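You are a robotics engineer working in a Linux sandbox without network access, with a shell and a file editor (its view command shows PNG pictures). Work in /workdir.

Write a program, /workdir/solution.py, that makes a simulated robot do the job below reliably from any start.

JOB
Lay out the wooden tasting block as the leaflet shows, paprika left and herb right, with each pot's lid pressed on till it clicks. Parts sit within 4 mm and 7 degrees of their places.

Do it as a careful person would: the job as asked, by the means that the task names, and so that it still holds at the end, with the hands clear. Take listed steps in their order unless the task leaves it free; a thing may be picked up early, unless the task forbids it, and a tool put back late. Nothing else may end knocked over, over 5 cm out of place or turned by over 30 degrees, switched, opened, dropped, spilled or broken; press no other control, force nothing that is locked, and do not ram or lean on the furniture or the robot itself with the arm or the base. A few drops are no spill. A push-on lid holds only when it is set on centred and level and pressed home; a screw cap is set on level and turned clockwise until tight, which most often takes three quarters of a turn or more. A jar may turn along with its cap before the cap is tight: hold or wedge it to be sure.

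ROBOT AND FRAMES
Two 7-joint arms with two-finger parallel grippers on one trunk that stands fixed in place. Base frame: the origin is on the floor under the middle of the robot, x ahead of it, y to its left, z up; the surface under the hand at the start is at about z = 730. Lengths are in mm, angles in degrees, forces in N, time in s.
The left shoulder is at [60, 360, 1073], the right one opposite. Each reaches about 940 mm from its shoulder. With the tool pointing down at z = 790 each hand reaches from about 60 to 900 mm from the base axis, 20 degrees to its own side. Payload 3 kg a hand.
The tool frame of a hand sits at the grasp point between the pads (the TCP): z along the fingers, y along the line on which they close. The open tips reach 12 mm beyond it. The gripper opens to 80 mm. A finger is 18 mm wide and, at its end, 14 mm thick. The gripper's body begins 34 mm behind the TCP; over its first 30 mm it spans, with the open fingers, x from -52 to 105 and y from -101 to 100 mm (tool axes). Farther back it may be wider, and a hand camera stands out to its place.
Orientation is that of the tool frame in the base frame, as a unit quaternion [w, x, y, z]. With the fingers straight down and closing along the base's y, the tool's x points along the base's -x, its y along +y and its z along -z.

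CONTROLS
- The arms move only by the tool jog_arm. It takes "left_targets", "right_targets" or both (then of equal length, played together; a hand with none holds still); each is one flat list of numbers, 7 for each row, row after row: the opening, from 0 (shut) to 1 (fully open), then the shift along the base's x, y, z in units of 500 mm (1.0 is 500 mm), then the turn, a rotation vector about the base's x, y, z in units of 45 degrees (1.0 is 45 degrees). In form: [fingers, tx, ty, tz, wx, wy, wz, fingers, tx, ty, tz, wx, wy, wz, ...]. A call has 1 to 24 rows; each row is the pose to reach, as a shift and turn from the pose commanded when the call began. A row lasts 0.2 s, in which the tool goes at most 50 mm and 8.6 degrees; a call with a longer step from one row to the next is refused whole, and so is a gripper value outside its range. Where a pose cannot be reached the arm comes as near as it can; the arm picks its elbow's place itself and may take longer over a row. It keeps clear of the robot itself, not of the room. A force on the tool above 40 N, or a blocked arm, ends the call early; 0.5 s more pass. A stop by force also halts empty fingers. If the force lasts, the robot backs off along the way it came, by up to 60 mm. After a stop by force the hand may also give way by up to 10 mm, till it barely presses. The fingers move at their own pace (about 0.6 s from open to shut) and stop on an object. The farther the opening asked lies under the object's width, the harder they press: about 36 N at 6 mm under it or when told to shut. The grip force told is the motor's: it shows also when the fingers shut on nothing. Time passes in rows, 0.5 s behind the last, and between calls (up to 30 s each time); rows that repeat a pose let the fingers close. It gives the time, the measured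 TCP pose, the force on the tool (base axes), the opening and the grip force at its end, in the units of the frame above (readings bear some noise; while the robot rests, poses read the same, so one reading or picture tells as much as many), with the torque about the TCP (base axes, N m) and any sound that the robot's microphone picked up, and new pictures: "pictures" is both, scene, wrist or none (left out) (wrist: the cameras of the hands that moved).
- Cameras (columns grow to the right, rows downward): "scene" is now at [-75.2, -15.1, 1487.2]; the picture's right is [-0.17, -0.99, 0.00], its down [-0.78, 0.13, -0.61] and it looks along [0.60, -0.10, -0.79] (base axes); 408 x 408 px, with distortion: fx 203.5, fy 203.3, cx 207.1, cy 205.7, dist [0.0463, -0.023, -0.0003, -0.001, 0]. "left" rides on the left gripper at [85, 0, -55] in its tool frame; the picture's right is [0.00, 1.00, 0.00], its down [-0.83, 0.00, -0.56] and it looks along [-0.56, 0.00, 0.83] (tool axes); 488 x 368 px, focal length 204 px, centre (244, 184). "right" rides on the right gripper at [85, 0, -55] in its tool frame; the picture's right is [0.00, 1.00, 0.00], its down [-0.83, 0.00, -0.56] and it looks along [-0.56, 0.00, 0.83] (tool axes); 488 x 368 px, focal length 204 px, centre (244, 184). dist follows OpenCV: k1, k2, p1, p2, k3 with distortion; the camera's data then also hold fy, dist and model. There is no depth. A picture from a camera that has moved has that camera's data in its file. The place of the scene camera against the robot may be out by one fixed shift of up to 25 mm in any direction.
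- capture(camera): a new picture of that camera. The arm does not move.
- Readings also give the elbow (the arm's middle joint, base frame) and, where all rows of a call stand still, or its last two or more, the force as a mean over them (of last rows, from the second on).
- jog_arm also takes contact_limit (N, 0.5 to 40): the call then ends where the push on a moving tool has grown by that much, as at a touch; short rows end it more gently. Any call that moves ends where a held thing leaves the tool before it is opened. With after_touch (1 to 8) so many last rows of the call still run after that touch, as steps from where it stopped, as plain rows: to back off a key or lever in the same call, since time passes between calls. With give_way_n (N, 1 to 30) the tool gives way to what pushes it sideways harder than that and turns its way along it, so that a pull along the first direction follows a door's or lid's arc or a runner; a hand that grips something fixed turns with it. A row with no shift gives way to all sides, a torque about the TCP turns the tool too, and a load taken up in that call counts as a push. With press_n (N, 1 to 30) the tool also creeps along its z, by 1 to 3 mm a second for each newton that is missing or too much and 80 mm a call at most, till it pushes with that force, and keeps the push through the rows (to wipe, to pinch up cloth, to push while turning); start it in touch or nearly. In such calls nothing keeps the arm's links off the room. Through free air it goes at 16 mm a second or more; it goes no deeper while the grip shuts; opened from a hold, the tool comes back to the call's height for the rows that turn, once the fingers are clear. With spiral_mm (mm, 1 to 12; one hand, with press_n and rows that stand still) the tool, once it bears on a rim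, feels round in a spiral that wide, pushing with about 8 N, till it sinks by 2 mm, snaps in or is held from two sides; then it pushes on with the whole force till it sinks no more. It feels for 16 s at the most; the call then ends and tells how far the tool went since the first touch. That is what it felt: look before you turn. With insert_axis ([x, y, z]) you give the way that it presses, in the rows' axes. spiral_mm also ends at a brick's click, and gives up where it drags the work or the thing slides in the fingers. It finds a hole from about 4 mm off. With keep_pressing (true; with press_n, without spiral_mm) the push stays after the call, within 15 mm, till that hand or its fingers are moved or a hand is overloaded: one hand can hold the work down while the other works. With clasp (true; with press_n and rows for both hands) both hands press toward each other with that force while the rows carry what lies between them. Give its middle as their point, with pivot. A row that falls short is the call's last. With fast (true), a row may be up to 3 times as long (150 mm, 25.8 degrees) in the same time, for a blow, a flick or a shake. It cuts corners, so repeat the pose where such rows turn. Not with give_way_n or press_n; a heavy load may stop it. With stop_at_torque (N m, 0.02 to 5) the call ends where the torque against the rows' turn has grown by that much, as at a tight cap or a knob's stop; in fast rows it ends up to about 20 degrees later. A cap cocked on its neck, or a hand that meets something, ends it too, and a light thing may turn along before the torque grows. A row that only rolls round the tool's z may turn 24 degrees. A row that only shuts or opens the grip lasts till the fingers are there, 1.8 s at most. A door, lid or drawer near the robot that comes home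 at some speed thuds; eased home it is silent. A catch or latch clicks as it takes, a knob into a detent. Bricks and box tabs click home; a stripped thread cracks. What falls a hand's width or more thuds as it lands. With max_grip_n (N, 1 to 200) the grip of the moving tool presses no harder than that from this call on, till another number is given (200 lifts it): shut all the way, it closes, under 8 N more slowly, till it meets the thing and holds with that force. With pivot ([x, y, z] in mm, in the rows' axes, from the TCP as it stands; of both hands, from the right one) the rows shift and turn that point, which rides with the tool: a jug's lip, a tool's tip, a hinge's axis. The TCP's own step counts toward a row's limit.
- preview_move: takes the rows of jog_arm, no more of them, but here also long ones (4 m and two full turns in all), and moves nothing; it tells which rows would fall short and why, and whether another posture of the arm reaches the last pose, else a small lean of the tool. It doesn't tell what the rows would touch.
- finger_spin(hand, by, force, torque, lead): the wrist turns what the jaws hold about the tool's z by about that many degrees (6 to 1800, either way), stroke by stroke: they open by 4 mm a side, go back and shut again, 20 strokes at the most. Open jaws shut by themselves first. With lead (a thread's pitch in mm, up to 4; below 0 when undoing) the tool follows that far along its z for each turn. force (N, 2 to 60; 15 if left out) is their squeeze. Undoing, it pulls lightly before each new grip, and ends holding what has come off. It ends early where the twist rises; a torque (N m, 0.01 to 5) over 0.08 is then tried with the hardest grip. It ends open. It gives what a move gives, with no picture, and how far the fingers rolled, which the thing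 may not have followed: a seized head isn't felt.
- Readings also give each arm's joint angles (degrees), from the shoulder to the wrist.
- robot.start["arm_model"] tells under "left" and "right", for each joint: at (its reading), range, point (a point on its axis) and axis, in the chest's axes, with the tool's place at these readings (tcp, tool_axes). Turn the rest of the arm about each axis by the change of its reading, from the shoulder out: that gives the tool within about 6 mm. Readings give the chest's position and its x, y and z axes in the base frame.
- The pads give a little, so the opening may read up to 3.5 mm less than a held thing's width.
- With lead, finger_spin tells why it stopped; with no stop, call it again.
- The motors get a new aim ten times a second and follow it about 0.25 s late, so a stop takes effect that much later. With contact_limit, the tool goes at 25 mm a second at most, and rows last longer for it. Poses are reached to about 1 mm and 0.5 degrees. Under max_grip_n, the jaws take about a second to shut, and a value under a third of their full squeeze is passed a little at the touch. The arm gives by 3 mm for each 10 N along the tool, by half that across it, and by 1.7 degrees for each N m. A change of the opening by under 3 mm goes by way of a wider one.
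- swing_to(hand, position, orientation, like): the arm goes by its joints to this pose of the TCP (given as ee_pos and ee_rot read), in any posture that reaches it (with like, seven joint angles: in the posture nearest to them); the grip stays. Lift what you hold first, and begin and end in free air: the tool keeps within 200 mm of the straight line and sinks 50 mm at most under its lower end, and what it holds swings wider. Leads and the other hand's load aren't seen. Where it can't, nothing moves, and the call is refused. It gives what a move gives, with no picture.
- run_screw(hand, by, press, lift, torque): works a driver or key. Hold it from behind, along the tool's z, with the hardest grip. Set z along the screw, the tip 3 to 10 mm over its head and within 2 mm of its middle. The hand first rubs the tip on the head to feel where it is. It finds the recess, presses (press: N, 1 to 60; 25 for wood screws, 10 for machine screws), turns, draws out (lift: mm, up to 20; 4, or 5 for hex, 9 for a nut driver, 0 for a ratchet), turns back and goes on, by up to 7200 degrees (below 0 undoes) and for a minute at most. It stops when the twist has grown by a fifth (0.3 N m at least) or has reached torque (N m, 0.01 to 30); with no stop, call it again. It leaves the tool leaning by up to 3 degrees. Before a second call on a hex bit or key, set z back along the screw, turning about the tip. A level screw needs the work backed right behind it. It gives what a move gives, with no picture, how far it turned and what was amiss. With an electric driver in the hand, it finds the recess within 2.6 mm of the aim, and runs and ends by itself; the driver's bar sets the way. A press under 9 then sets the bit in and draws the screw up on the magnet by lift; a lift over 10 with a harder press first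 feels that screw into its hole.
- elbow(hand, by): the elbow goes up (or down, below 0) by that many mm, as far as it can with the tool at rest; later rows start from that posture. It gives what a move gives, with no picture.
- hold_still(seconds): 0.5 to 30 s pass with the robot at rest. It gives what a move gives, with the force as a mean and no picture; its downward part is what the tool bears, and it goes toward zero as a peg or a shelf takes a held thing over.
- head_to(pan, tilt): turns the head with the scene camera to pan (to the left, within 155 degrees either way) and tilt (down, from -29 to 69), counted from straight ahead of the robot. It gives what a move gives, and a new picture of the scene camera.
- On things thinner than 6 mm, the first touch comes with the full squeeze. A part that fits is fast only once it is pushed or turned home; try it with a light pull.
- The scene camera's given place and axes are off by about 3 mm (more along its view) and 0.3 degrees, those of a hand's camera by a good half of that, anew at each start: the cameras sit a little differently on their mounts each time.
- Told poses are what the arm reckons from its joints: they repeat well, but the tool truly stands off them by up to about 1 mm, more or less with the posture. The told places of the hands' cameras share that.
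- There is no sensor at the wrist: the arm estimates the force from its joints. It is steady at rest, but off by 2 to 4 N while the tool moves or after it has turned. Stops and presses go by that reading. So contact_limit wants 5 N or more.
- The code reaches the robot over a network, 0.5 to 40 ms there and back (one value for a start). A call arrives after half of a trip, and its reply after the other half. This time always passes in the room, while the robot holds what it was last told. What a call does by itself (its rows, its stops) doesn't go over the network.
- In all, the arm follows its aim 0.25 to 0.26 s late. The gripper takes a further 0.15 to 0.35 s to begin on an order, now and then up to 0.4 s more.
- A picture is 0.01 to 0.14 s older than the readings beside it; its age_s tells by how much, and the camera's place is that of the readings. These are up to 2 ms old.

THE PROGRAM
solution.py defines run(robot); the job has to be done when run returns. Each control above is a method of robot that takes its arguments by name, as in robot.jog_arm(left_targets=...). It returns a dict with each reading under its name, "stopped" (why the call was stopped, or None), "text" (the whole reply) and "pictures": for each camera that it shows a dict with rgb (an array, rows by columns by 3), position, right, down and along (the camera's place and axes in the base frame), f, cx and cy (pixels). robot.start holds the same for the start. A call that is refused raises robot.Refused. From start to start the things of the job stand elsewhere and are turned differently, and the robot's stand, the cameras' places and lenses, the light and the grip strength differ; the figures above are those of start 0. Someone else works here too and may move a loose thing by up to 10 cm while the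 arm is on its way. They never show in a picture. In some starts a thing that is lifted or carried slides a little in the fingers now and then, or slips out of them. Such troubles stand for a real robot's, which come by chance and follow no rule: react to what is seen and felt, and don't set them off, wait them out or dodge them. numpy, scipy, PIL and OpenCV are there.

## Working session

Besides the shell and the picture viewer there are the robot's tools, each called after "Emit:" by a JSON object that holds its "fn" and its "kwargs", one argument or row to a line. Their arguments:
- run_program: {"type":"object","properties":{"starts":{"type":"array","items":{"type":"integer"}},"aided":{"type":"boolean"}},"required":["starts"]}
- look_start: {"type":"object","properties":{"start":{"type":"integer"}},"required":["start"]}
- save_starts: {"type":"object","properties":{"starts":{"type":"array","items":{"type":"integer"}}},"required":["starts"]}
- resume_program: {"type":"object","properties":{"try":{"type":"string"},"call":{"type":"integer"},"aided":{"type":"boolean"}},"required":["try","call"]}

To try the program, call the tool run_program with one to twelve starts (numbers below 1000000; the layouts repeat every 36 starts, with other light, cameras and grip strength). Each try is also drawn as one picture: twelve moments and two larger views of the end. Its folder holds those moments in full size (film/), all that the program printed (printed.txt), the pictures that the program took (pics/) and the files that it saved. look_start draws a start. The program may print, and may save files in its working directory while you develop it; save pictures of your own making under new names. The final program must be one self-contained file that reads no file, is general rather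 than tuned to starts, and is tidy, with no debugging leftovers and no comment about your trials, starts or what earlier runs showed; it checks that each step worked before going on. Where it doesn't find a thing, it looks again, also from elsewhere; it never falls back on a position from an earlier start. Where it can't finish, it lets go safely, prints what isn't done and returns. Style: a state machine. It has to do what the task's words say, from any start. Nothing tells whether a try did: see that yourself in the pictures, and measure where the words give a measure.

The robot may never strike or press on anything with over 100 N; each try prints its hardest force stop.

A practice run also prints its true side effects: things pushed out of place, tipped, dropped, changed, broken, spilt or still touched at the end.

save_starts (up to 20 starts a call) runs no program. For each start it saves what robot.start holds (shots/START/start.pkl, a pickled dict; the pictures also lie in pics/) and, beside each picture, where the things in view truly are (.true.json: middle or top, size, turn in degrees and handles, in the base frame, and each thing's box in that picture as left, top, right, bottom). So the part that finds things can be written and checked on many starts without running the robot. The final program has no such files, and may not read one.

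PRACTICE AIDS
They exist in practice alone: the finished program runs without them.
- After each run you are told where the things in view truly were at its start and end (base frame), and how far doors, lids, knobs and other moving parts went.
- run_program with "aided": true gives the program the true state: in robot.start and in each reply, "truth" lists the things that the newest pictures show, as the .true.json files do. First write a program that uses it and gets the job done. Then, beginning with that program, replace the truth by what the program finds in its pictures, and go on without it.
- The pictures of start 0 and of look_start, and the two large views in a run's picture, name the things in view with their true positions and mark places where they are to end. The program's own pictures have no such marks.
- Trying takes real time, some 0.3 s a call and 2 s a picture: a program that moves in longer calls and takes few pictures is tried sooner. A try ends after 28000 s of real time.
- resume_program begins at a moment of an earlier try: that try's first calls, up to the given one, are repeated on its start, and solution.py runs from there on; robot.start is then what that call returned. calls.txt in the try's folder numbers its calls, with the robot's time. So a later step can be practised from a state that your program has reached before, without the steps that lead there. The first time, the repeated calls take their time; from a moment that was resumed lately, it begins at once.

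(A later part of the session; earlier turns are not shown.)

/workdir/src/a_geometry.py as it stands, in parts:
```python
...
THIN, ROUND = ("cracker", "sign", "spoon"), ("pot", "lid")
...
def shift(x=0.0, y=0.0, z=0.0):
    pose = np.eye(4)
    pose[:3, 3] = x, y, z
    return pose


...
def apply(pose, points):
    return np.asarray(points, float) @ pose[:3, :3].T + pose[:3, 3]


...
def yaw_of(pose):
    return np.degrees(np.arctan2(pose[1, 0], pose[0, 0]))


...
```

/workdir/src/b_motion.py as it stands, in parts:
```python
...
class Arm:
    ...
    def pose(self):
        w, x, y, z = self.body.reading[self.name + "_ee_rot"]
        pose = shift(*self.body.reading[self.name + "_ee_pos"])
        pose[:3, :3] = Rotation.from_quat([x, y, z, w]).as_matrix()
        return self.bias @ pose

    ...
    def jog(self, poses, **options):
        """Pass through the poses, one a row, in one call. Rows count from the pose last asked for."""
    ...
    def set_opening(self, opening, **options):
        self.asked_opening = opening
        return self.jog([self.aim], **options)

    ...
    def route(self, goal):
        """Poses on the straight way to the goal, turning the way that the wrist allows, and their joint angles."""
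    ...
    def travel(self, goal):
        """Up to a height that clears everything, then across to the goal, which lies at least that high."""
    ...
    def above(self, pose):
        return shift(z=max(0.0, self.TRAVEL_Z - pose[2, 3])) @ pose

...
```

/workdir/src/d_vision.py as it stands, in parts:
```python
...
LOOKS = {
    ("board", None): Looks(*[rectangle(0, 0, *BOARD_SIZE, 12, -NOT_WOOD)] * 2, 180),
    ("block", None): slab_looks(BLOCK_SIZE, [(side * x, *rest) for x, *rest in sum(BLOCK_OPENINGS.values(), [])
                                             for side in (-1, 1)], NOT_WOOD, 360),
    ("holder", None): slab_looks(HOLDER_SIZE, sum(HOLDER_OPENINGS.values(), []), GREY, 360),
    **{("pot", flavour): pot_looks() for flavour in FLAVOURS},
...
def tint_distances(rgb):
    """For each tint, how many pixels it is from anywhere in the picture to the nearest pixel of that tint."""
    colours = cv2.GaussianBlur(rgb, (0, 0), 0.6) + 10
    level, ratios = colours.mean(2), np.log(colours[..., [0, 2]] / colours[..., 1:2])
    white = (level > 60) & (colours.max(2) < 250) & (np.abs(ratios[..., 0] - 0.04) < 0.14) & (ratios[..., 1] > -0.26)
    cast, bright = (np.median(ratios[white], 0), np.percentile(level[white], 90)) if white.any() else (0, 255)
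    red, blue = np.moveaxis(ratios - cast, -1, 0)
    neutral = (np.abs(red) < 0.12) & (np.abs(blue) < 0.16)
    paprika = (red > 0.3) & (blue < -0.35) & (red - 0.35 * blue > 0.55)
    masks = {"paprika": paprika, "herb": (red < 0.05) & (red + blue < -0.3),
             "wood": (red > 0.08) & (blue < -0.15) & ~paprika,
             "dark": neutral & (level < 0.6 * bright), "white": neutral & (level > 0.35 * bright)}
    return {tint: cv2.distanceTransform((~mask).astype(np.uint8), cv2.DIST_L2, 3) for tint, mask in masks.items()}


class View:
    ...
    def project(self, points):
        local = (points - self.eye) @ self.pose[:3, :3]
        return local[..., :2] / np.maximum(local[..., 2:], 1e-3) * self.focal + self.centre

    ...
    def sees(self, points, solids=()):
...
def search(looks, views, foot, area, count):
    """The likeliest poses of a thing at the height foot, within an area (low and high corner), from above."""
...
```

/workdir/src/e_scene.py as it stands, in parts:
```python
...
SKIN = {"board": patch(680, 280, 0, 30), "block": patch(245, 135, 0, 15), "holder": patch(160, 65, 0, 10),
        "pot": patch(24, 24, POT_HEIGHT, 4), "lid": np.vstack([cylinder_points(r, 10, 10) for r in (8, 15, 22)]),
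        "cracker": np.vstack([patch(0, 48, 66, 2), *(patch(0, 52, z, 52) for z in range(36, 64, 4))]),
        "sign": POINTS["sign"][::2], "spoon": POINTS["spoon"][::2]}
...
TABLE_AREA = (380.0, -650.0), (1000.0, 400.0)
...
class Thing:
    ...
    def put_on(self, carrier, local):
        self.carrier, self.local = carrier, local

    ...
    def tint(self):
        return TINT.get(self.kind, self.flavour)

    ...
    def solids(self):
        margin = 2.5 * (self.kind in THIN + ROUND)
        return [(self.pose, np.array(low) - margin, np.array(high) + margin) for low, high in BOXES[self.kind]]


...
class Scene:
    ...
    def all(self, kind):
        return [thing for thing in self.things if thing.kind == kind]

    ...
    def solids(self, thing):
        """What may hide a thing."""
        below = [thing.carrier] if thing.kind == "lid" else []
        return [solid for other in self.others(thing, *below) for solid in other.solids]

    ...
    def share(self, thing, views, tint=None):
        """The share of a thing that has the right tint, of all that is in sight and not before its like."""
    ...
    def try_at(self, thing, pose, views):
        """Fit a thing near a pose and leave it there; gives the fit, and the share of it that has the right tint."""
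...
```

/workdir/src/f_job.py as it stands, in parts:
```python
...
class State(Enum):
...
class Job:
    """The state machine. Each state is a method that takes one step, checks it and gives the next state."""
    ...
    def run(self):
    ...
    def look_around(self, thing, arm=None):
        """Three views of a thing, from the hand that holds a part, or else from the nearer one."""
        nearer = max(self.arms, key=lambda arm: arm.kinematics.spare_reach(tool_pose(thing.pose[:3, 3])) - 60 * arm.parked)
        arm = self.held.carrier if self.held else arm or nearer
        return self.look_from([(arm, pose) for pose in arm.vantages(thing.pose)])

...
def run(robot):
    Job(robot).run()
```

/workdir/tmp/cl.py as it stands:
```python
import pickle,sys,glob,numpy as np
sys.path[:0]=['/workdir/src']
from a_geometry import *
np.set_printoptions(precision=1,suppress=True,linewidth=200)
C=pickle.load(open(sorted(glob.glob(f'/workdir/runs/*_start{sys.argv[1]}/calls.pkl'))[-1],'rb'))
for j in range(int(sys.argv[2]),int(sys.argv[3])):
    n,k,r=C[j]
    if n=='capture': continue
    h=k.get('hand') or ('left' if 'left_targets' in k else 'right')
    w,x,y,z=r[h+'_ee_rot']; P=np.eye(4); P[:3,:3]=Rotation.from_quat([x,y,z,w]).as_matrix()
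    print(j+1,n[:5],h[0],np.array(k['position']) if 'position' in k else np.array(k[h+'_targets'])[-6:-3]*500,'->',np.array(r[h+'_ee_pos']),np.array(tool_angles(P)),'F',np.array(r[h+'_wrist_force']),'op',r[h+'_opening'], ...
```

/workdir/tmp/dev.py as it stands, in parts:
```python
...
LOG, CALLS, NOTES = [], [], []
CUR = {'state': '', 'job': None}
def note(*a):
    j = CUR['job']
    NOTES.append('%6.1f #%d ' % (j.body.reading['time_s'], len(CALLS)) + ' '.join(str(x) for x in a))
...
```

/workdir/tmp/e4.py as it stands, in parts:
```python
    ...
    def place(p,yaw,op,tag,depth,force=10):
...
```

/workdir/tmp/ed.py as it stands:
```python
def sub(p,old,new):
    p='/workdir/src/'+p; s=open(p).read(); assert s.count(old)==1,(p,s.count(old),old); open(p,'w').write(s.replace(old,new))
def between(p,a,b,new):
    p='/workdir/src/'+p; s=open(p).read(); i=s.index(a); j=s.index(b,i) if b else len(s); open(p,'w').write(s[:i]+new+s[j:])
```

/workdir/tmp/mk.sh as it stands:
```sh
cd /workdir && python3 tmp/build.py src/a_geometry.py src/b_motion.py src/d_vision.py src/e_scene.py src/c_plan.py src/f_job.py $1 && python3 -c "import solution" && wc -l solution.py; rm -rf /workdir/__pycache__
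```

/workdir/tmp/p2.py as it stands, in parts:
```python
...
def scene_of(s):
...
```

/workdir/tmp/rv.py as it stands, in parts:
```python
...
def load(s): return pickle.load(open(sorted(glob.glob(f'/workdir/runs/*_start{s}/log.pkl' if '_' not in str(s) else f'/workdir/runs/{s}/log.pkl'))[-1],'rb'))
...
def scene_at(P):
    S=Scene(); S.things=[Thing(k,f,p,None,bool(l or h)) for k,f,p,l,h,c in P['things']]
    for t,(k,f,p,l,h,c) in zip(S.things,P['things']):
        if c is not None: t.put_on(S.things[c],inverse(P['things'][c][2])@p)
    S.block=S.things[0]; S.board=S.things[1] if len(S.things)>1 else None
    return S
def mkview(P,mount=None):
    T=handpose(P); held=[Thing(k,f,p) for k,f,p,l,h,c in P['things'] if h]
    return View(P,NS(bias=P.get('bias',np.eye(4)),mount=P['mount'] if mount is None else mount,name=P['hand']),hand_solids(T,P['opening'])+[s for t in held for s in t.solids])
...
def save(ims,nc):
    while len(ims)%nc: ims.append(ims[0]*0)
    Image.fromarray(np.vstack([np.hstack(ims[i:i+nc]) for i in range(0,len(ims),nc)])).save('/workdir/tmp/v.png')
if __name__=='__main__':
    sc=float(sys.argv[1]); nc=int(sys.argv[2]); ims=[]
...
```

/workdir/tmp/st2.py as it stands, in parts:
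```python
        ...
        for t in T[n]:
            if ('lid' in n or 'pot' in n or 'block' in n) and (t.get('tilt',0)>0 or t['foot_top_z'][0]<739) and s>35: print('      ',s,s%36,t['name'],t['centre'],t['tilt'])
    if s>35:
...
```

```bash
cd /workdir; grep -n -B6 -A8 "thud" runs/018_start229/notes.txt | cut -c1-170; python3 tmp/cl.py 229 321 326 | cut -c1-250; cat > tmp/r3.py <<'E'
from rv import *
import p2
L=load(235); TS=p2.scene_of(235%36)
V=[mkview(P,next(Q['mount'] for Q in L[8::-1] if Q['hand']==P['hand'])) for P in L[:3]]
for t in TS.all('holder'):
    f,sh=TS.try_at(t,t.pose,V); print('true holder',t.pose[:2,3],f.support,f.count,sh,[round(TS.share(p,V),2) for p in TS.things if p.carrier is t])
for p in search(LOOKS['holder',None],V,760,TABLE_AREA,8): print(p[:2,3],yaw_of(p))
E
cd tmp; python3 r3.py; cd ..; python3 tmp/rv.py 1.0 3 235:0 235:1 235:2 229:76 229:77 234:37
```

```text
198- 469.8 #312   plan spoon right cost 3 tilt 0 from (559.1 -432.2 744.0 y-89.9 l0.0) to block (503.1 -32.6 746.0 y143.9 l0.0) spin 0
199- 469.8 #312 APPROACH SPOON pic 74
200- 475.2 #315     fit holder 1 n169 s0.93 l0.93 d0.22 a1.00 move -0.1 0.2 -0.11 (577.2 -365.1 760.0 y-90.0 l0.0)
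201- 477.0 #317     fit holder 2 n292 s0.95 l0.98 d0.16 a1.00 move -0.1 -0.1 -0.07 (577.1 -365.0 760.0 y-90.0 l0.0)
202- 477.0 #317 GRASP SPOON pic 76
203- 484.7 #322 CARRY SPOON pic 76
204: 484.7 #323   HEARD thud
205- 489.4 #324     fit block 1 n70 s0.77 l0.77 d0.34 a1.00 move -0.1 0.2 -0.09 (564.6 -124.9 764.0 y143.8 l0.0)
206- 491.2 #326     fit block 2 n116 s0.72 l0.66 d0.28 a1.00 move -0.2 -0.0 -0.01 (564.8 -125.0 764.0 y143.8 l0.0)
207- 491.2 #326 INSERT SPOON pic 78
208- 496.2 #328     touch 8 left 4.3 op 4.8
209- 496.2 #328 RELEASE SPOON pic 78
210- 499.1 #331     fit block 1 n38 s0.61 l0.61 d0.35 a1.00 move -0.2 -0.2 -0.01 (565.1 -125.0 764.0 y143.8 l0.0)
211- 499.1 #331     confirm spoon True 0.88
212- 500.4 #332 CHOOSE pic 79
322 jog_a r [ 0.  0. 81.] -> [ 559.  -431.9  909.5] [90.   0.2  0. ] F [ 0.5  0.7 -2.5] op 5.4 q [  60   20  -68  135   29   41 -119]  
323 swing r [503.1 -32.6 910. ] -> [503.2 -32.9 910.1] [-35.6  -0.    0.1] F [-0.5 -3.7  1.7] op 4.8 q [ 96  27 -60 125  34  46  49]  ['heard: thud']
325 jog_a r [  0.1  -0.2 -62. ] -> [503.1 -33.  847.8] [-36.2  -0.    0.1] F [-1.2 -2.2  2.8] op 4.8 q [ 88  34 -51 125  42  40  44]  
true holder [675.56  38.35] 0.875 154 0.6506849315068494 [np.float64(0.94), np.float64(0.76), np.float64(0.96), np.float64(0.98), np.float64(0.43)]
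true holder [ 675.68 -467.35] 0.784 98 0.30927835051546393 [np.float64(0.38), np.float64(0.85), np.float64(0.27), np.float64(0.76), np.float64(0.0)]
[672.5  42.5] -90.00000000000001
[670.  15.] -90.00000000000001
[ 672.5 -460. ] 89.99999999999999
[672.5  70. ] -90.00000000000001
[672.5 120. ] 89.99999999999999
[ 672.5 -432.5] 89.99999999999999
[672.5 -15. ] -87.50000000000001
[672.5  85. ] -90.00000000000001Traceback (most recent call last):
  File "/workdir/tmp/rv.py", line 34, in <module>
    s,i,*kinds=a.split(':'); P=load(s)[int(i)]; v=mkview(P); S=scene_at(P); im=None
                                                               ~~~~~~~~^^^
  File "/workdir/tmp/rv.py", line 15, in scene_at
    S.block=S.things[0]; S.board=S.things[1] if len(S.things)>1 else None
            ~~~~~~~~^^^
IndexError: list index out of range
```

View /workdir/tmp/v.png

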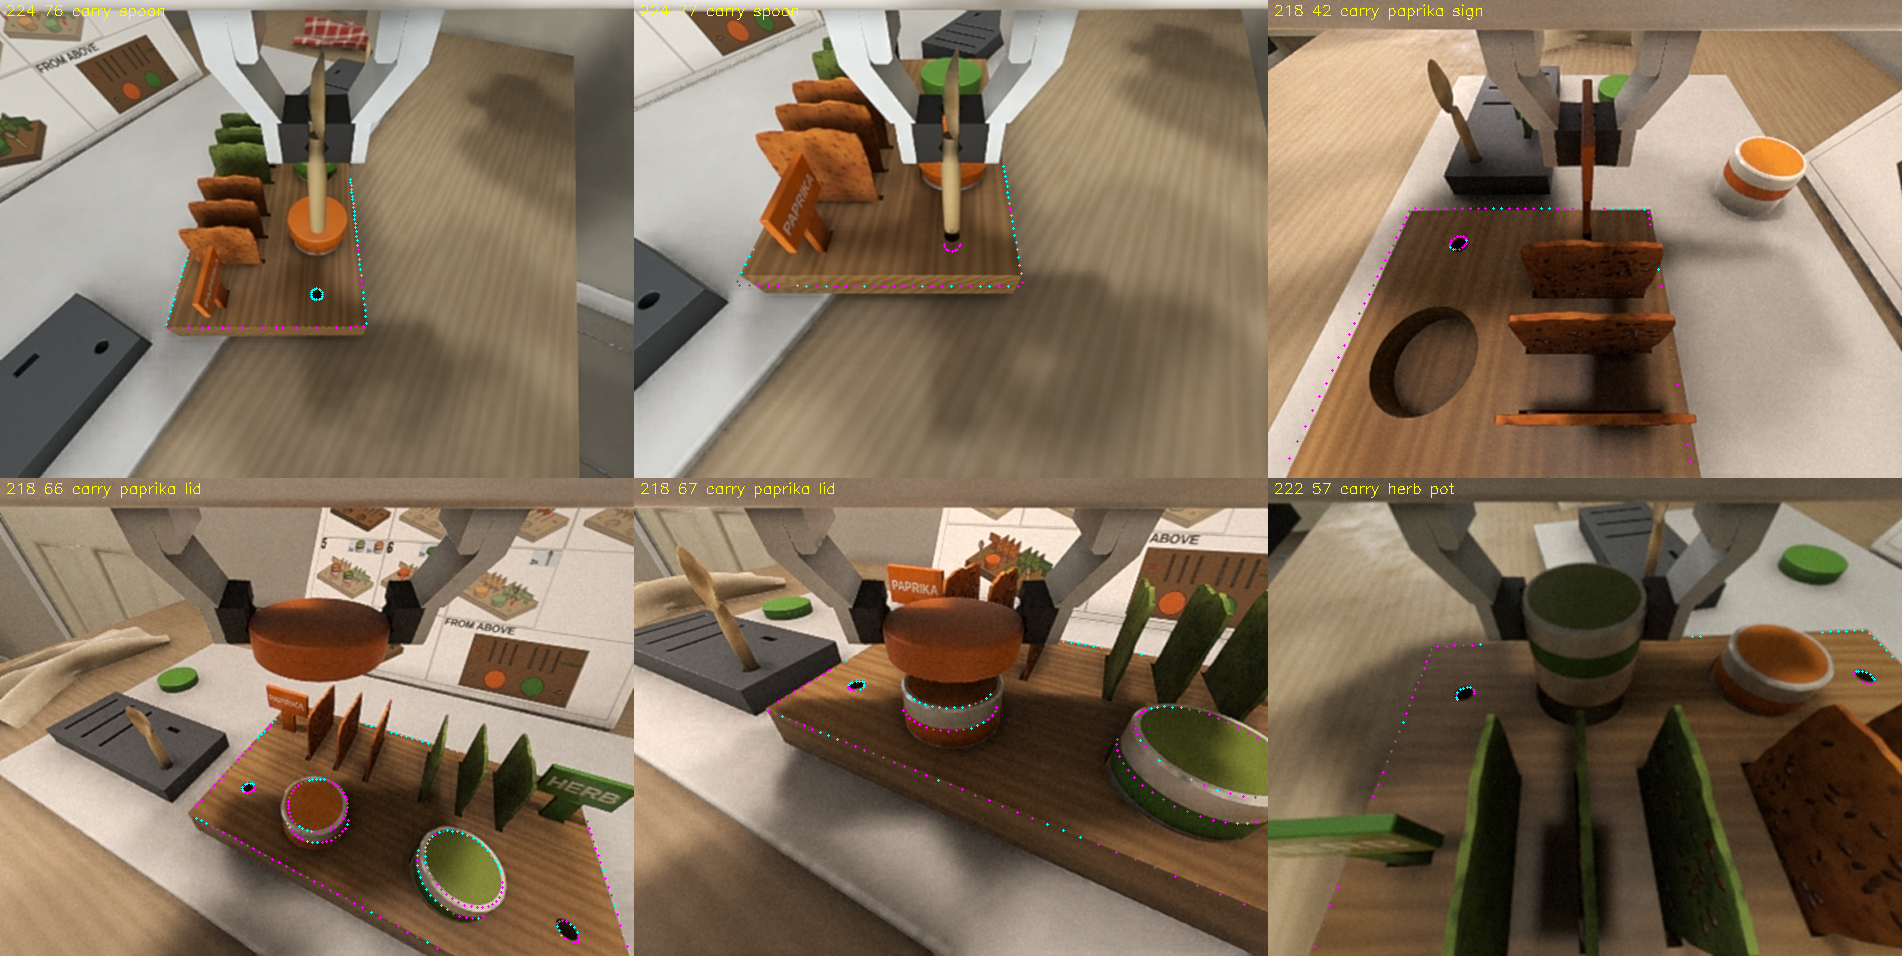

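```bash
cd /workdir; sed -i 's/S.block=S.things\[0\]; /S.block=S.things[0] if S.things else None; /' tmp/rv.py; python3 tmp/rv.py 1.0 3 235:0 235:2 229:77 234:36 234:37 234:38
```

```text
(no output)
```

View /workdir/tmp/v.png

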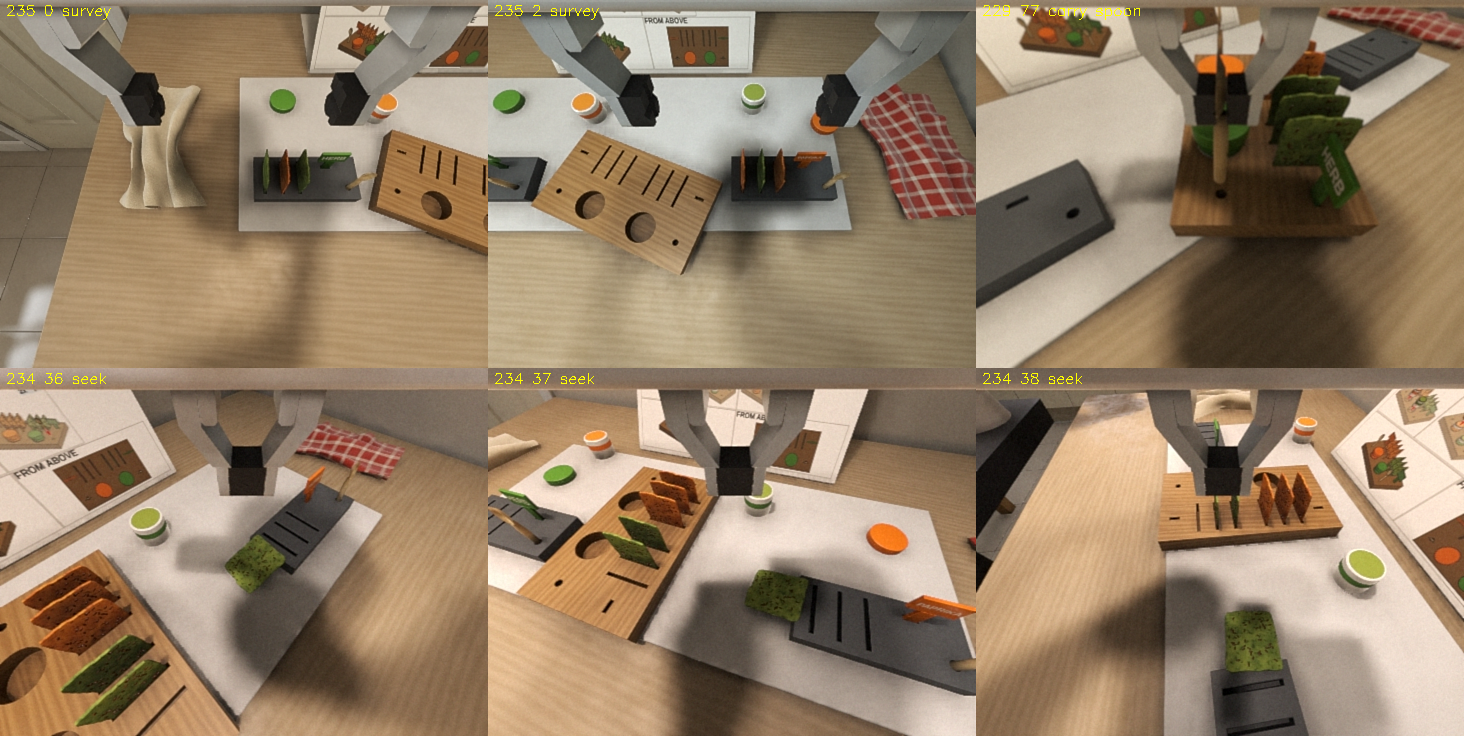

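```bash
cd /workdir/tmp; cat > w1.py <<'E'
from rv import *
import p2
from multiprocessing import Pool
RUNS=[d.split('/')[-1] for d in sorted(glob.glob('/workdir/runs/01[568]_start*'))]
def ests(rgb):
    c=cv2.GaussianBlur(rgb,(0,0),0.6)[::3,::3]+10; level=c.mean(2); r=np.log(c[...,[0,2]]/c[...,1:2]); out=[]
    w=(level>60)&(c.max(2)<250)&(np.abs(r[...,0]-0.04)<0.14)&(r[...,1]>-0.26)
    out.append(np.median(r[w],0) if w.any() else np.zeros(2))
    for q,lv in ((50,0),(70,0),(80,0),(50,40),(70,40),(60,60)):
        w2=w&(level>=np.percentile(level[w],lv)) if w.any() else w
        if not w2.any(): out.append(np.zeros(2)); continue
        x=r[w2]; b=x[:,1]-x[:,0]; out.append(np.median(x[b>=np.percentile(b,q)],0))
    return out
def one(run):
    s=int(run[-3:]); L=load(run); TS=p2.scene_of(s%36); out=[]
    for i,P in list(enumerate(L))[:3]+list(enumerate(L))[3:70:3]:
        v=mkview(P); S=scene_at(P) if i>8 and s!=235 else TS
        pts=apply(TS.board.pose,SKIN['board']); pts=pts[v.sees(pts,S.solids(S.board))]
        if len(pts)<25: continue
        c=cv2.GaussianBlur(v.rgb,(0,0),1.5); px=v.project(pts).round().astype(int); c=c[px[:,1],px[:,0]]+10
        T=np.median(np.log(c[:,[0,2]]/c[:,1:2]),0); out.append((s,i,T,np.array(ests(v.rgb))-T))
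    return out
R=sum(Pool(2).map(one,RUNS),[]); T=np.array([r[2] for r in R]); E=np.array([r[3] for r in R])
print(len(R),'board chroma',np.percentile(T,[0,2,50,98,100],axis=0).T)
for k in range(E.shape[1]): print(k,'red',np.percentile(E[:,k,0],[0,1,50,99,100]),'blue',np.percentile(E[:,k,1],[0,1,50,99,100]))
for r in R:
    if r[0]==235 and r[1]<3: print(r[1],r[2],r[3].T)
E
python3 w1.py
```

```text
multiprocessing.pool.RemoteTraceback: 
"""
Traceback (most recent call last):
  File "/workdir/tmp/w1.py", line 18, in one
    pts=apply(TS.board.pose,SKIN['board']); pts=pts[v.sees(pts,S.solids(S.board))]
                                                               ~~~~~~~~^^^^^^^^^
  File "/workdir/src/e_scene.py", line 80, in solids
    below = [thing.carrier] if thing.kind == "lid" else []
                               ^^^^^^^^^^
AttributeError: 'NoneType' object has no attribute 'kind'
"""

The above exception was the direct cause of the following exception:

Traceback (most recent call last):
  File "/workdir/tmp/w1.py", line 23, in <module>
    R=sum(Pool(2).map(one,RUNS),[]); T=np.array([r[2] for r in R]); E=np.array([r[3] for r in R])
          ~~~~~~~~~~~^^^^^^^^^^
AttributeError: 'NoneType' object has no attribute 'kind'
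```

```bash
cd /workdir/tmp; sed -i "s/if i>8 and s!=235 else TS/if P['tag'] not in ('survey','calibrate') else TS/" w1.py; python3 w1.py 2>&1 | tail -20
```

```text
514 board chroma [[-0.01 -0.    0.06  0.11  0.14]
 [-0.16 -0.13 -0.09 -0.03 -0.03]]
0 red [-0.01 -0.    0.01  0.11  0.13] blue [-0.19 -0.16 -0.02  0.    0.01]
1 red [-0.02 -0.02  0.    0.02  0.1 ] blue [-0.08 -0.04 -0.    0.02  0.03]
2 red [-0.04 -0.02 -0.    0.01  0.09] blue [-0.05 -0.02  0.    0.03  0.06]
3 red [-0.05 -0.03 -0.01  0.01  0.08] blue [-0.03 -0.01  0.01  0.04  0.06]
4 red [-0.03 -0.02 -0.    0.02  0.1 ] blue [-0.08 -0.02  0.    0.02  0.03]
5 red [-0.04 -0.03 -0.    0.02  0.09] blue [-0.05 -0.01  0.01  0.03  0.04]
6 red [-0.04 -0.03 -0.    0.02  0.1 ] blue [-0.05 -0.01  0.01  0.03  0.04]
0 [ 0.06 -0.09] [[ 0.02 -0.01 -0.02 -0.02 -0.01 -0.02 -0.02]
 [-0.04  0.    0.01  0.02  0.01  0.02  0.02]]
1 [-0.   -0.04] [[ 0.09  0.   -0.01 -0.01  0.   -0.01 -0.01]
 [-0.16 -0.01  0.    0.01 -0.    0.01  0.01]]
2 [-0.01 -0.03] [[ 0.1   0.01 -0.   -0.    0.   -0.    0.  ]
 [-0.17 -0.01 -0.    0.   -0.    0.    0.  ]]
```

```bash
cd /workdir/tmp; python3 - <<'E'
from ed import *
between('d_vision.py','''    cast, bright =''','''    red, blue = np.moveaxis''','''    cast, bright = 0.0, 255.0
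    if white.any():
        blueness = ratios[white] @ [-1, 1]
        cast = np.median(ratios[white][blueness >= np.percentile(blueness, 70)], 0)
        bright = np.percentile(level[white], 90)
''')
sub('d_vision.py','''    """For each tint, how many pixels it is from anywhere in the picture to the nearest pixel of that tint."""
''','''    """For each tint, how many pixels it is from anywhere in the picture to the nearest pixel of that tint.
    The bluest of the pale pixels are the board's, and give the picture's colour cast."""
''')
E
cat dev.py > drop.py; cat >> drop.py <<'E'
_carry = Job.carry
def _dc(self):
    t = self.transfer; arm, part = t.arm, t.part
    if not hasattr(self, 'rng'):
        self.rng = np.random.default_rng(int(abs(self.scene.block.pose[0, 3] * 1000))); self.n = self.rng.integers(2)
    self.n += 1
    if part.kind in THIN and self.n % 2:
        f = self.rng.choice([0, 0, self.rng.uniform(0.1, 0.5), self.rng.uniform(0.5, 1.0)])
        way = arm.route(arm.above(t.put))
        if f: arm.travel(way[int(f * 7.99)][0])
        arm.asked_opening = 14.0
        d = np.r_[self.rng.normal(0, 8, 2), 10]
        arm.jog([shift(*(d * k)) @ arm.aim for k in (1, 2, 3)])
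        part.put_on(None, part.pose); part.lost = True; self.searches[part] = 9; t.place.tries = 9
        CUR['state'] = 'dropped %s' % part; note('DROP', part, 'f %.2f' % f, 'pic', len(LOG))
        arm.set_opening(80.0)
        self.look_around(part)
        return State.CHOOSE
    return _carry(self)
Job.carry = _dc
_lp = leaflet_places
def leaflet_places(scene): return [p for p in _lp(scene) if p.kind in THIN]
Job.inspect = lambda self: State.DONE
Job.report = lambda self: None
E
cd ..; sh tmp/mk.sh tmp/drop.py
```

```text
1567 solution.py
```

Emit:
{"fn": "run_program", "kwargs": {
  "starts": [3,4,6,7,8,19],
  "aided": true
}}

```text
start 3: the program ran to its end; ended at 406 s after 284 calls; force stops 0; side effects: none; picture: runs/019_start3/film.png
truly, at the start (base frame, mm): tasting block middle [562.0, -146.0, 752.0], turned 17.0 degrees; paprika cracker middle [565.0, -329.0, 777.0], turned -90.0 degrees; paprika cracker middle [569.0, 143.0, 777.0], turned -90.0 degrees; paprika cracker middle [565.0, -385.0, 777.0], turned -90.0 degrees; paprika dip pot middle [743.0, 38.0, 759.0], turned -103.0 degrees; tasting spoon middle [550.0, 37.0, 785.0], turned -90.0 degrees; paprika sign middle [582.0, -430.0, 776.0], turned -90.0 degrees; herb cracker middle [569.0, 171.0, 777.0], turned -90.0 degrees; herb cracker middle [565.0, -357.0, 777.0], turned -90.0 degrees; herb cracker middle [569.0, 115.0, 777.0], turned -90.0 degrees; herb dip pot middle [662.0, -329.0, 759.0], turned -117.0 degrees; tasting spoon middle [546.0, -463.0, 785.0], turned -90.0 degrees; herb sign middle [586.0, 70.0, 776.0], turned -90.0 degrees; orange pot lid middle [776.0, -462.0, 746.0], turned -165.0 degrees; green pot lid middle [769.0, 158.0, 746.0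], turned 97.0 degrees; slotted holder middle [565.0, -396.0, 750.0], turned -90.0 degrees
truly, at the end (base frame, mm): tasting block middle [562.0, -146.0, 752.0], turned 17.0 degrees; paprika cracker middle [569.0, -189.0, 765.0], turned 9.0 degrees; paprika cracker middle [577.0, 125.0, 787.0], turned -90.0 degrees; paprika cracker middle [505.0, -126.0, 779.0], turned 17.0 degrees; paprika dip pot middle [743.0, 38.0, 759.0], turned -103.0 degrees; tasting spoon middle [474.0, -213.0, 787.0], turned 17.0 degrees; paprika sign middle [447.0, -145.0, 778.0], turned 17.0 degrees; herb cracker middle [571.0, -105.0, 779.0], turned 17.0 degrees; herb cracker middle [567.0, -376.0, 761.0], turned 66.0 degrees; herb cracker middle [569.0, 112.0, 777.0], turned -90.0 degrees; herb dip pot middle [662.0, -329.0, 759.0], turned -117.0 degrees; tasting spoon middle [635.0, -406.0, 748.0], turned -62.0 degrees; herb sign middle [602.0, 67.0, 792.0], turned -90.0 degrees; orange pot lid middle [776.0, -462.0, 746.0], turned -165.0 degrees; green pot lid middle [769.0, 158.0, 746.0], turned 97.0 degrees; slotted holder middle [565.0, -396.0, 750.0], turned -90.0 degrees
GRASP: the fingers did not get round the herb cracker

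start 4: the program ran to its end; ended at 346 s after 237 calls; force stops 0; side effects: none; picture: runs/019_start4/film.png
truly, at the start (base frame, mm): tasting block middle [655.0, -210.0, 752.0], turned -90.0 degrees; paprika cracker middle [625.0, -393.0, 777.0], turned -90.0 degrees; paprika cracker middle [625.0, 79.0, 777.0], turned -90.0 degrees; paprika cracker middle [625.0, -449.0, 777.0], turned -90.0 degrees; paprika dip pot middle [765.0, -34.0, 759.0], turned -134.0 degrees; tasting spoon middle [607.0, -27.0, 785.0], turned -90.0 degrees; paprika sign middle [643.0, -494.0, 776.0], turned -90.0 degrees; herb cracker middle [625.0, 107.0, 777.0], turned -90.0 degrees; herb cracker middle [625.0, -421.0, 777.0], turned -90.0 degrees; herb cracker middle [625.0, 51.0, 777.0], turned -90.0 degrees; herb dip pot middle [788.0, -294.0, 759.0], turned -127.0 degrees; tasting spoon middle [607.0, -527.0, 785.0], turned -90.0 degrees; herb sign middle [643.0, 6.0, 776.0], turned -90.0 degrees; orange pot lid middle [762.0, -474.0, 746.0], turned 152.0 degrees; green pot lid middle [794.0, 71.0, 746.0], turned 104.0 degrees; slotted holder middle [625.0, -460.0, 750.0], turned -90.0 degrees
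truly, at the end (base frame, mm): tasting block middle [655.0, -210.0, 752.0], turned -90.0 degrees; paprika cracker middle [689.0, -188.0, 779.0], turned -90.0 degrees; paprika cracker middle [689.0, -139.0, 779.0], turned -90.0 degrees; paprika cracker middle [669.0, -199.0, 797.0], turned -90.0 degrees; paprika dip pot middle [765.0, -34.0, 759.0], turned -134.0 degrees; tasting spoon middle [617.0, -106.0, 787.0], turned -90.0 degrees; paprika sign middle [690.0, -102.0, 778.0], turned -90.0 degrees; herb cracker middle [678.0, 89.0, 756.0], turned -180.0 degrees; herb cracker middle [689.0, -258.0, 779.0], turned -90.0 degrees; herb cracker middle [655.0, -133.0, 795.0], turned -89.0 degrees; herb dip pot middle [788.0, -294.0, 759.0], turned -127.0 degrees; tasting spoon middle [613.0, -473.0, 801.0], turned -90.0 degrees; herb sign middle [675.0, 6.0, 756.0], turned -90.0 degrees; orange pot lid middle [762.0, -474.0, 746.0], turned 152.0 degrees; green pot lid middle [794.0, 71.0, 746.0], turned 104.0 degrees; slotted holder middle [625.0, -460.0, 750.0], turned -90.0 degrees

start 6: the program ran to its end; ended at 495 s after 366 calls; force stops 0; side effects: none; picture: runs/019_start6/film.png
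truly, at the start (base frame, mm): tasting block middle [571.0, -116.0, 752.0], turned 170.0 degrees; paprika cracker middle [625.0, -343.0, 777.0], turned -90.0 degrees; paprika cracker middle [625.0, 129.0, 777.0], turned -90.0 degrees; paprika cracker middle [625.0, -399.0, 777.0], turned -90.0 degrees; paprika dip pot middle [772.0, -75.0, 759.0], turned -171.0 degrees; tasting spoon middle [607.0, 23.0, 785.0], turned -90.0 degrees; paprika sign middle [643.0, -444.0, 776.0], turned -90.0 degrees; herb cracker middle [625.0, 157.0, 777.0], turned -90.0 degrees; herb cracker middle [625.0, -371.0, 777.0], turned -90.0 degrees; herb cracker middle [625.0, 101.0, 777.0], turned -90.0 degrees; herb dip pot middle [774.0, -300.0, 759.0], turned 108.0 degrees; tasting spoon middle [607.0, -477.0, 785.0], turned -90.0 degrees; herb sign middle [643.0, 56.0, 776.0], turned -90.0 degrees; orange pot lid middle [819.0, -385.0, 746.0], turned 8.0 degrees; green pot lid middle [772.0, 37.0, 746.0], turned 177.0 degrees; slotted holder middle [625.0, 90.0, 750.0], turned -90.0 degrees
truly, at the end (base frame, mm): tasting block middle [571.0, -116.0, 752.0], turned 170.0 degrees; paprika cracker middle [626.0, -222.0, 757.0], turned -100.0 degrees; paprika cracker middle [587.0, -155.0, 779.0], turned 170.0 degrees; paprika cracker middle [638.0, -163.0, 779.0], turned 169.0 degrees; paprika dip pot middle [772.0, -75.0, 759.0], turned -171.0 degrees; tasting spoon middle [681.0, -97.0, 787.0], turned 169.0 degrees; paprika sign middle [672.0, -169.0, 778.0], turned 169.0 degrees; herb cracker middle [626.0, 111.0, 786.0], turned -90.0 degrees; herb cracker middle [625.0, -371.0, 777.0], turned -90.0 degrees; herb cracker middle [625.0, 98.0, 777.0], turned -90.0 degrees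; herb dip pot middle [774.0, -300.0, 759.0], turned 108.0 degrees; tasting spoon middle [595.0, -476.0, 801.0], turned -90.0 degrees; herb sign middle [466.0, -90.0, 766.0], turned 169.0 degrees; orange pot lid middle [819.0, -385.0, 746.0], turned 8.0 degrees; green pot lid middle [772.0, 37.0, 746.0], turned 177.0 degrees; slotted holder middle [625.0, -410.0, 750.0], turned -90.0 degrees
GRASP: the fingers did not get round the herb cracker
GRASP: the fingers did not get round the herb cracker
GRASP: the fingers did not get round the herb cracker
GRASP: the fingers did not get round the herb cracker
GRASP: the fingers did not get round the herb cracker
GRASP: the fingers did not get round the herb cracker
GRASP: the fingers did not get round the herb cracker
GRASP: the fingers did not get round the herb cracker
GRASP: the fingers did not get round the herb cracker
GRASP: the fingers did not get round the herb cracker
GRASP: the fingers did not get round the herb cracker
GRASP: the fingers did not get round the herb cracker

start 7: the program ran to its end; ended at 388 s after 255 calls; force stops 0; side effects: none; picture: runs/019_start7/film.png
truly, at the start (base frame, mm): tasting block middle [541.0, -112.0, 752.0], turned 72.0 degrees; paprika cracker middle [558.0, -298.0, 777.0], turned -92.0 degrees; paprika cracker middle [571.0, 174.0, 777.0], turned -92.0 degrees; paprika cracker middle [557.0, -354.0, 777.0], turned -92.0 degrees; paprika dip pot middle [714.0, 20.0, 759.0], turned -20.0 degrees; tasting spoon middle [550.0, 69.0, 785.0], turned -92.0 degrees; paprika sign middle [573.0, -399.0, 776.0], turned -92.0 degrees; herb cracker middle [572.0, 202.0, 777.0], turned -92.0 degrees; herb cracker middle [557.0, -326.0, 777.0], turned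 -92.0 degrees; herb cracker middle [570.0, 146.0, 777.0], turned -92.0 degrees; herb dip pot middle [689.0, -293.0, 759.0], turned -171.0 degrees; tasting spoon middle [536.0, -431.0, 785.0], turned -92.0 degrees; herb sign middle [587.0, 101.0, 776.0], turned -92.0 degrees; orange pot lid middle [700.0, -376.0, 746.0], turned 142.0 degrees; green pot lid middle [736.0, 214.0, 746.0], turned -39.0 degrees; slotted holder middle [570.0, 135.0, 750.0], turned -92.0 degrees
truly, at the end (base frame, mm): tasting block middle [541.0, -112.0, 752.0], turned 72.0 degrees; paprika cracker middle [496.0, -301.0, 751.0], turned -1.0 degrees; paprika cracker middle [500.0, -161.0, 792.0], turned 72.0 degrees; paprika dip pot middle [714.0, 20.0, 759.0], turned -20.0 degrees; tasting spoon middle [634.0, -239.0, 744.0], turned 77.0 degrees; herb cracker middle [516.0, -81.0, 779.0], turned 72.0 degrees; herb cracker middle [472.0, -358.0, 746.0], turned 15.0 degrees; herb cracker middle [533.0, -31.0, 779.0], turned 72.0 degrees; tasting spoon middle [612.0, -23.0, 787.0], turned 72.0 degrees; herb sign middle [541.0, 1.0, 778.0], turned 72.0 degrees; green pot lid middle [736.0, 214.0, 746.0], turned -39.0 degrees; white prep board middle [638.0, -117.0, 735.0], turned -92.0 degrees; slotted holder middle [570.0, 135.0, 750.0], turned -92.0 degrees; leaflet middle [928.0, -38.0, 863.0], turned -89.0 degrees; cream cloth middle [657.0, 400.0, 739.0], its own corners [[534.0, 305.0, 731.0], [541.0, 456.0, 731.0], [779.0, 501.0, 731.0], [778.0, 340.0, 731.0]], 43% lying open; slotted holder middle [556.0, -365.0, 750.0], turned -92.0 degrees

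start 8: the program ran to its end; ended at 564 s after 419 calls; force stops 0; side effects: none; picture: runs/019_start8/film.png
truly, at the start (base frame, mm): tasting block middle [571.0, -159.0, 752.0], turned -61.0 degrees; paprika cracker middle [625.0, -343.0, 777.0], turned -90.0 degrees; paprika cracker middle [625.0, 129.0, 777.0], turned -90.0 degrees; paprika cracker middle [625.0, -399.0, 777.0], turned -90.0 degrees; paprika dip pot middle [792.0, 19.0, 759.0], turned -70.0 degrees; tasting spoon middle [607.0, 23.0, 785.0], turned -90.0 degrees; paprika sign middle [643.0, -444.0, 776.0], turned -90.0 degrees; herb cracker middle [625.0, 157.0, 777.0], turned -90.0 degrees; herb cracker middle [625.0, -371.0, 777.0], turned -90.0 degrees; herb cracker middle [625.0, 101.0, 777.0], turned -90.0 degrees; herb dip pot middle [799.0, -289.0, 759.0], turned -61.0 degrees; tasting spoon middle [607.0, -477.0, 785.0], turned -90.0 degrees; herb sign middle [643.0, 56.0, 776.0], turned -90.0 degrees; orange pot lid middle [807.0, -405.0, 746.0], turned -167.0 degrees; green pot lid middle [777.0, 163.0, 746.0], turned 51.0 degrees; slotted holder middle [625.0, 90.0, 750.0], turned -90.0 degrees
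truly, at the end (base frame, mm): tasting block middle [571.0, -159.0, 752.0], turned -61.0 degrees; paprika cracker middle [583.0, -152.0, 765.0], turned 95.0 degrees; paprika cracker middle [546.0, -40.0, 765.0], turned 117.0 degrees; paprika cracker middle [580.0, -103.0, 779.0], turned -61.0 degrees; paprika dip pot middle [792.0, 19.0, 759.0], turned -70.0 degrees; tasting spoon middle [574.0, -49.0, 771.0], turned -132.0 degrees; paprika sign middle [616.0, -42.0, 756.0], turned 132.0 degrees; herb cracker middle [660.0, -178.0, 765.0], turned -98.0 degrees; herb cracker middle [569.0, -145.0, 768.0], turned 137.0 degrees; herb cracker middle [586.0, -269.0, 765.0], turned -61.0 degrees; herb dip pot middle [799.0, -289.0, 759.0], turned -61.0 degrees; tasting spoon middle [496.0, -330.0, 734.0], turned 12.0 degrees; herb sign middle [654.0, -237.0, 778.0], turned -61.0 degrees; orange pot lid middle [807.0, -405.0, 746.0], turned -167.0 degrees; green pot lid middle [777.0, 163.0, 746.0], turned 51.0 degrees; slotted holder middle [625.0, -410.0, 750.0], turned -90.0 degrees
INSERT: the herb cracker did not go in
INSERT: the herb cracker did not go in
INSERT: the herb cracker did not go in
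INSERT: the paprika sign did not go in
INSERT: the spoon did not go in

start 19: the program ran to its end; ended at 333 s after 251 calls; force stops 0; side effects: none; picture: runs/019_start19/film.png
truly, at the start (base frame, mm): tasting block middle [645.0, -212.0, 752.0], turned -112.0 degrees; paprika cracker middle [675.0, -393.0, 777.0], turned -90.0 degrees; paprika cracker middle [675.0, 79.0, 777.0], turned -90.0 degrees; paprika cracker middle [675.0, -449.0, 777.0], turned -90.0 degrees; paprika dip pot middle [812.0, -111.0, 759.0], turned 8.0 degrees; tasting spoon middle [657.0, -27.0, 785.0], turned -90.0 degrees; paprika sign middle [693.0, -494.0, 776.0], turned -90.0 degrees; herb cracker middle [675.0, 107.0, 777.0], turned -90.0 degrees; herb cracker middle [675.0, -421.0, 777.0], turned -90.0 degrees; herb cracker middle [675.0, 51.0, 777.0], turned -90.0 degrees; herb dip pot middle [833.0, -417.0, 759.0], turned 59.0 degrees; tasting spoon middle [657.0, -527.0, 785.0], turned -90.0 degrees; herb sign middle [693.0, 6.0, 776.0], turned -90.0 degrees; orange pot lid middle [791.0, -553.0, 746.0], turned 8.0 degrees; green pot lid middle [841.0, 65.0, 746.0], turned 150.0 degrees; slotted holder middle [675.0, 40.0, 750.0], turned -90.0 degrees
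truly, at the end (base frame, mm): tasting block middle [645.0, -212.0, 752.0], turned -112.0 degrees; paprika cracker middle [685.0, -206.0, 779.0], turned -113.0 degrees; paprika cracker middle [706.0, -158.0, 779.0], turned -112.0 degrees; paprika cracker middle [694.0, -418.0, 793.0], turned -89.0 degrees; paprika dip pot middle [812.0, -111.0, 759.0], turned 8.0 degrees; tasting spoon middle [657.0, -27.0, 785.0], turned -90.0 degrees; paprika sign middle [694.0, -494.0, 776.0], turned -90.0 degrees; herb cracker middle [675.0, 63.0, 784.0], turned -90.0 degrees; herb cracker middle [676.0, -417.0, 777.0], turned -90.0 degrees; herb cracker middle [675.0, 48.0, 777.0], turned -90.0 degrees; herb dip pot middle [833.0, -417.0, 759.0], turned 59.0 degrees; tasting spoon middle [658.0, -527.0, 785.0], turned -90.0 degrees; herb sign middle [693.0, 6.0, 776.0], turned -90.0 degrees; orange pot lid middle [791.0, -553.0, 746.0], turned 8.0 degrees; green pot lid middle [841.0, 65.0, 746.0], turned 150.0 degrees; slotted holder middle [676.0, -460.0, 750.0], turned -90.0 degrees
GRASP: the fingers did not get round the herb cracker
GRASP: the right hand fell short
GRASP: the right hand fell short
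GRASP: the right hand fell short
GRASP: the right hand fell short
GRASP: the right hand fell short
GRASP: the right hand fell short
GRASP: the right hand fell short
GRASP: the right hand fell short
Traceback (most recent call last):
  File "solution.py", line 1537, in run
    try: job.run()
         ~~~~~~~^^
  File "solution.py", line 1170, in run
    state = getattr(self, state.name.lower())()
  File "solution.py", line 1501, in g
    try: r = f(self)
             ~^^^^^^
  File "solution.py", line 1294, in seek
    views += self.look_over_table(self.searches[thing] - 1)
             ~~~~~~~~~~~~~~~~~~~~^^^^^^^^^^^^^^^^^^^^^^^^^^
  File "solution.py", line 1206, in look_over_table
    for name, position, yaw in SURVEYS[round_number % len(SURVEYS)]]
                               ~~~~~~~^^^^^^^^^^^^^^^^^^^^^^^^^^^^^
TypeError: list indices must be integers or slices, not float
```

```bash
cd /workdir/tmp; cat > d1.py <<'E'
from rv import *
def drops(pat='019_start*'):
    out=[]
    for d in sorted(glob.glob('/workdir/runs/'+pat)):
        run=d.split('/')[-1]; L=load(run); idx=[i for i,P in enumerate(L) if P['tag'].startswith('dropped')]
        for i in idx[::3]:
            P=L[i]; name=P['tag'][8:]; known=[p@shift(z=33) for k,f,p,l,h,c in P['things'] if not l and f'{f or ""} {k}'.strip()==name]
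            T={tuple(t['centre']):t for Q in L[i:i+3] for t in Q['truth'] if t['name'].endswith(name)}
            prev=[o[3]['centre'] for o in out if o[0]==run and o[3]]
            c=[t for t in T.values() if all(np.linalg.norm(k[:3,3]-t['centre'])>11 for k in known) and all(np.linalg.norm(np.array(p)-t['centre'])>6 for p in prev)]
            out.append((run,i,name,min(c,key=lambda t:np.linalg.norm(np.array(t['centre'][:2])-L[i+1]['ee'][:2])) if c else None))
    return out
if __name__=='__main__':
    ims=[]
    for run,i,name,t in drops():
        L=load(run); print(run,i,name,t and (t['centre'],t['yaw'],t['tilt'],t.get('foot_top_z')))
        if not t: continue
        c=np.array(t['centre']); V=[mkview(P) for P in L[i:i+3]]; v=min(V,key=lambda v:np.linalg.norm(v.project(c)-[244,130])); p=v.project(c)
        im=cv2.resize(cv2.getRectSubPix(v.rgb.astype(np.uint8),(140,140),tuple(map(float,p))),(238,238),interpolation=cv2.INTER_CUBIC)[::-1,::-1].copy()
        cv2.putText(im,f"{run[9:]}:{i} {name[:9]} t{t['tilt']}",(3,13),0,0.45,(255,255,0),1); ims.append(im)
    save(ims,7)
E
python3 d1.py
```

```text
019_start19 16 paprika cracker ([693.0, -420.0, 793.0], -90.0, 6, [760.0, 827.0])
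019_start19 26 herb cracker ([675.0, 64.0, 784.0], -90.0, 30, [754.0, 814.0])
019_start3 11 paprika cracker ([569.0, -189.0, 765.0], 0.0, 90, [764.0, 767.0])
019_start3 21 paprika cracker ([577.0, 125.0, 787.0], -90.0, 33, [754.0, 819.0])
019_start3 31 herb cracker ([567.0, -376.0, 761.0], 67.0, 90, [760.0, 763.0])
019_start3 63 herb sign ([602.0, 67.0, 792.0], -90.0, 0, [760.0, 824.0])
019_start3 73 spoon ([635.0, -406.0, 748.0], -62.0, 84, [733.0, 762.0])
019_start4 16 paprika cracker ([669.0, -199.0, 797.0], -90.0, 0, [764.0, 831.0])
019_start4 26 herb cracker ([678.0, 89.0, 756.0], -180.0, 108, [740.0, 772.0])
019_start4 36 herb cracker ([655.0, -133.0, 795.0], -89.0, 23, [764.0, 827.0])
019_start4 46 herb sign ([661.0, 6.0, 782.0], -90.0, 37, [755.0, 809.0])
019_start4 56 spoon ([613.0, -473.0, 801.0], -90.0, 0, [760.0, 842.0])
019_start6 16 paprika cracker ([626.0, -221.0, 757.0], -100.0, 67, [740.0, 775.0])
019_start6 26 herb cracker ([626.0, 111.0, 786.0], -90.0, 32, [754.0, 818.0])
019_start6 96 herb sign ([466.0, -90.0, 766.0], 169.0, 90, [764.0, 768.0])
019_start6 106 spoon ([595.0, -476.0, 801.0], -90.0, 3, [760.0, 843.0])
019_start7 11 paprika cracker ([497.0, -301.0, 752.0], -2.0, 102, [735.0, 769.0])
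019_start7 21 paprika cracker ([500.0, -161.0, 792.0], 72.0, 35, [764.0, 820.0])
019_start7 31 herb cracker ([472.0, -358.0, 746.0], 14.0, 107, [730.0, 762.0])
019_start7 41 paprika sign ([588.0, -403.0, 792.0], -91.0, 0, [760.0, 824.0])
019_start7 51 spoon ([634.0, -239.0, 744.0], 77.0, 92, [739.0, 750.0])
019_start8 11 paprika cracker ([595.0, -181.0, 798.0], -68.0, 2, [764.0, 831.0])
019_start8 21 paprika cracker ([546.0, -40.0, 765.0], 120.0, 90, [764.0, 767.0])
019_start8 28 herb cracker ([654.0, -180.0, 767.0], -151.0, 91, [763.0, 770.0])
019_start8 35 herb cracker ([569.0, -142.0, 768.0], 135.0, 90, [767.0, 770.0])
019_start8 42 herb cracker ([660.0, -179.0, 765.0], -97.0, 90, [764.0, 767.0])
019_start8 49 paprika sign ([615.0, -42.0, 757.0], 133.0, 118, [740.0, 773.0])
019_start8 59 spoon ([574.0, -49.0, 771.0], -132.0, 90, [762.0, 781.0])
019_start8 66 spoon ([496.0, -330.0, 734.0], 12.0, 92, [729.0, 740.0])
```

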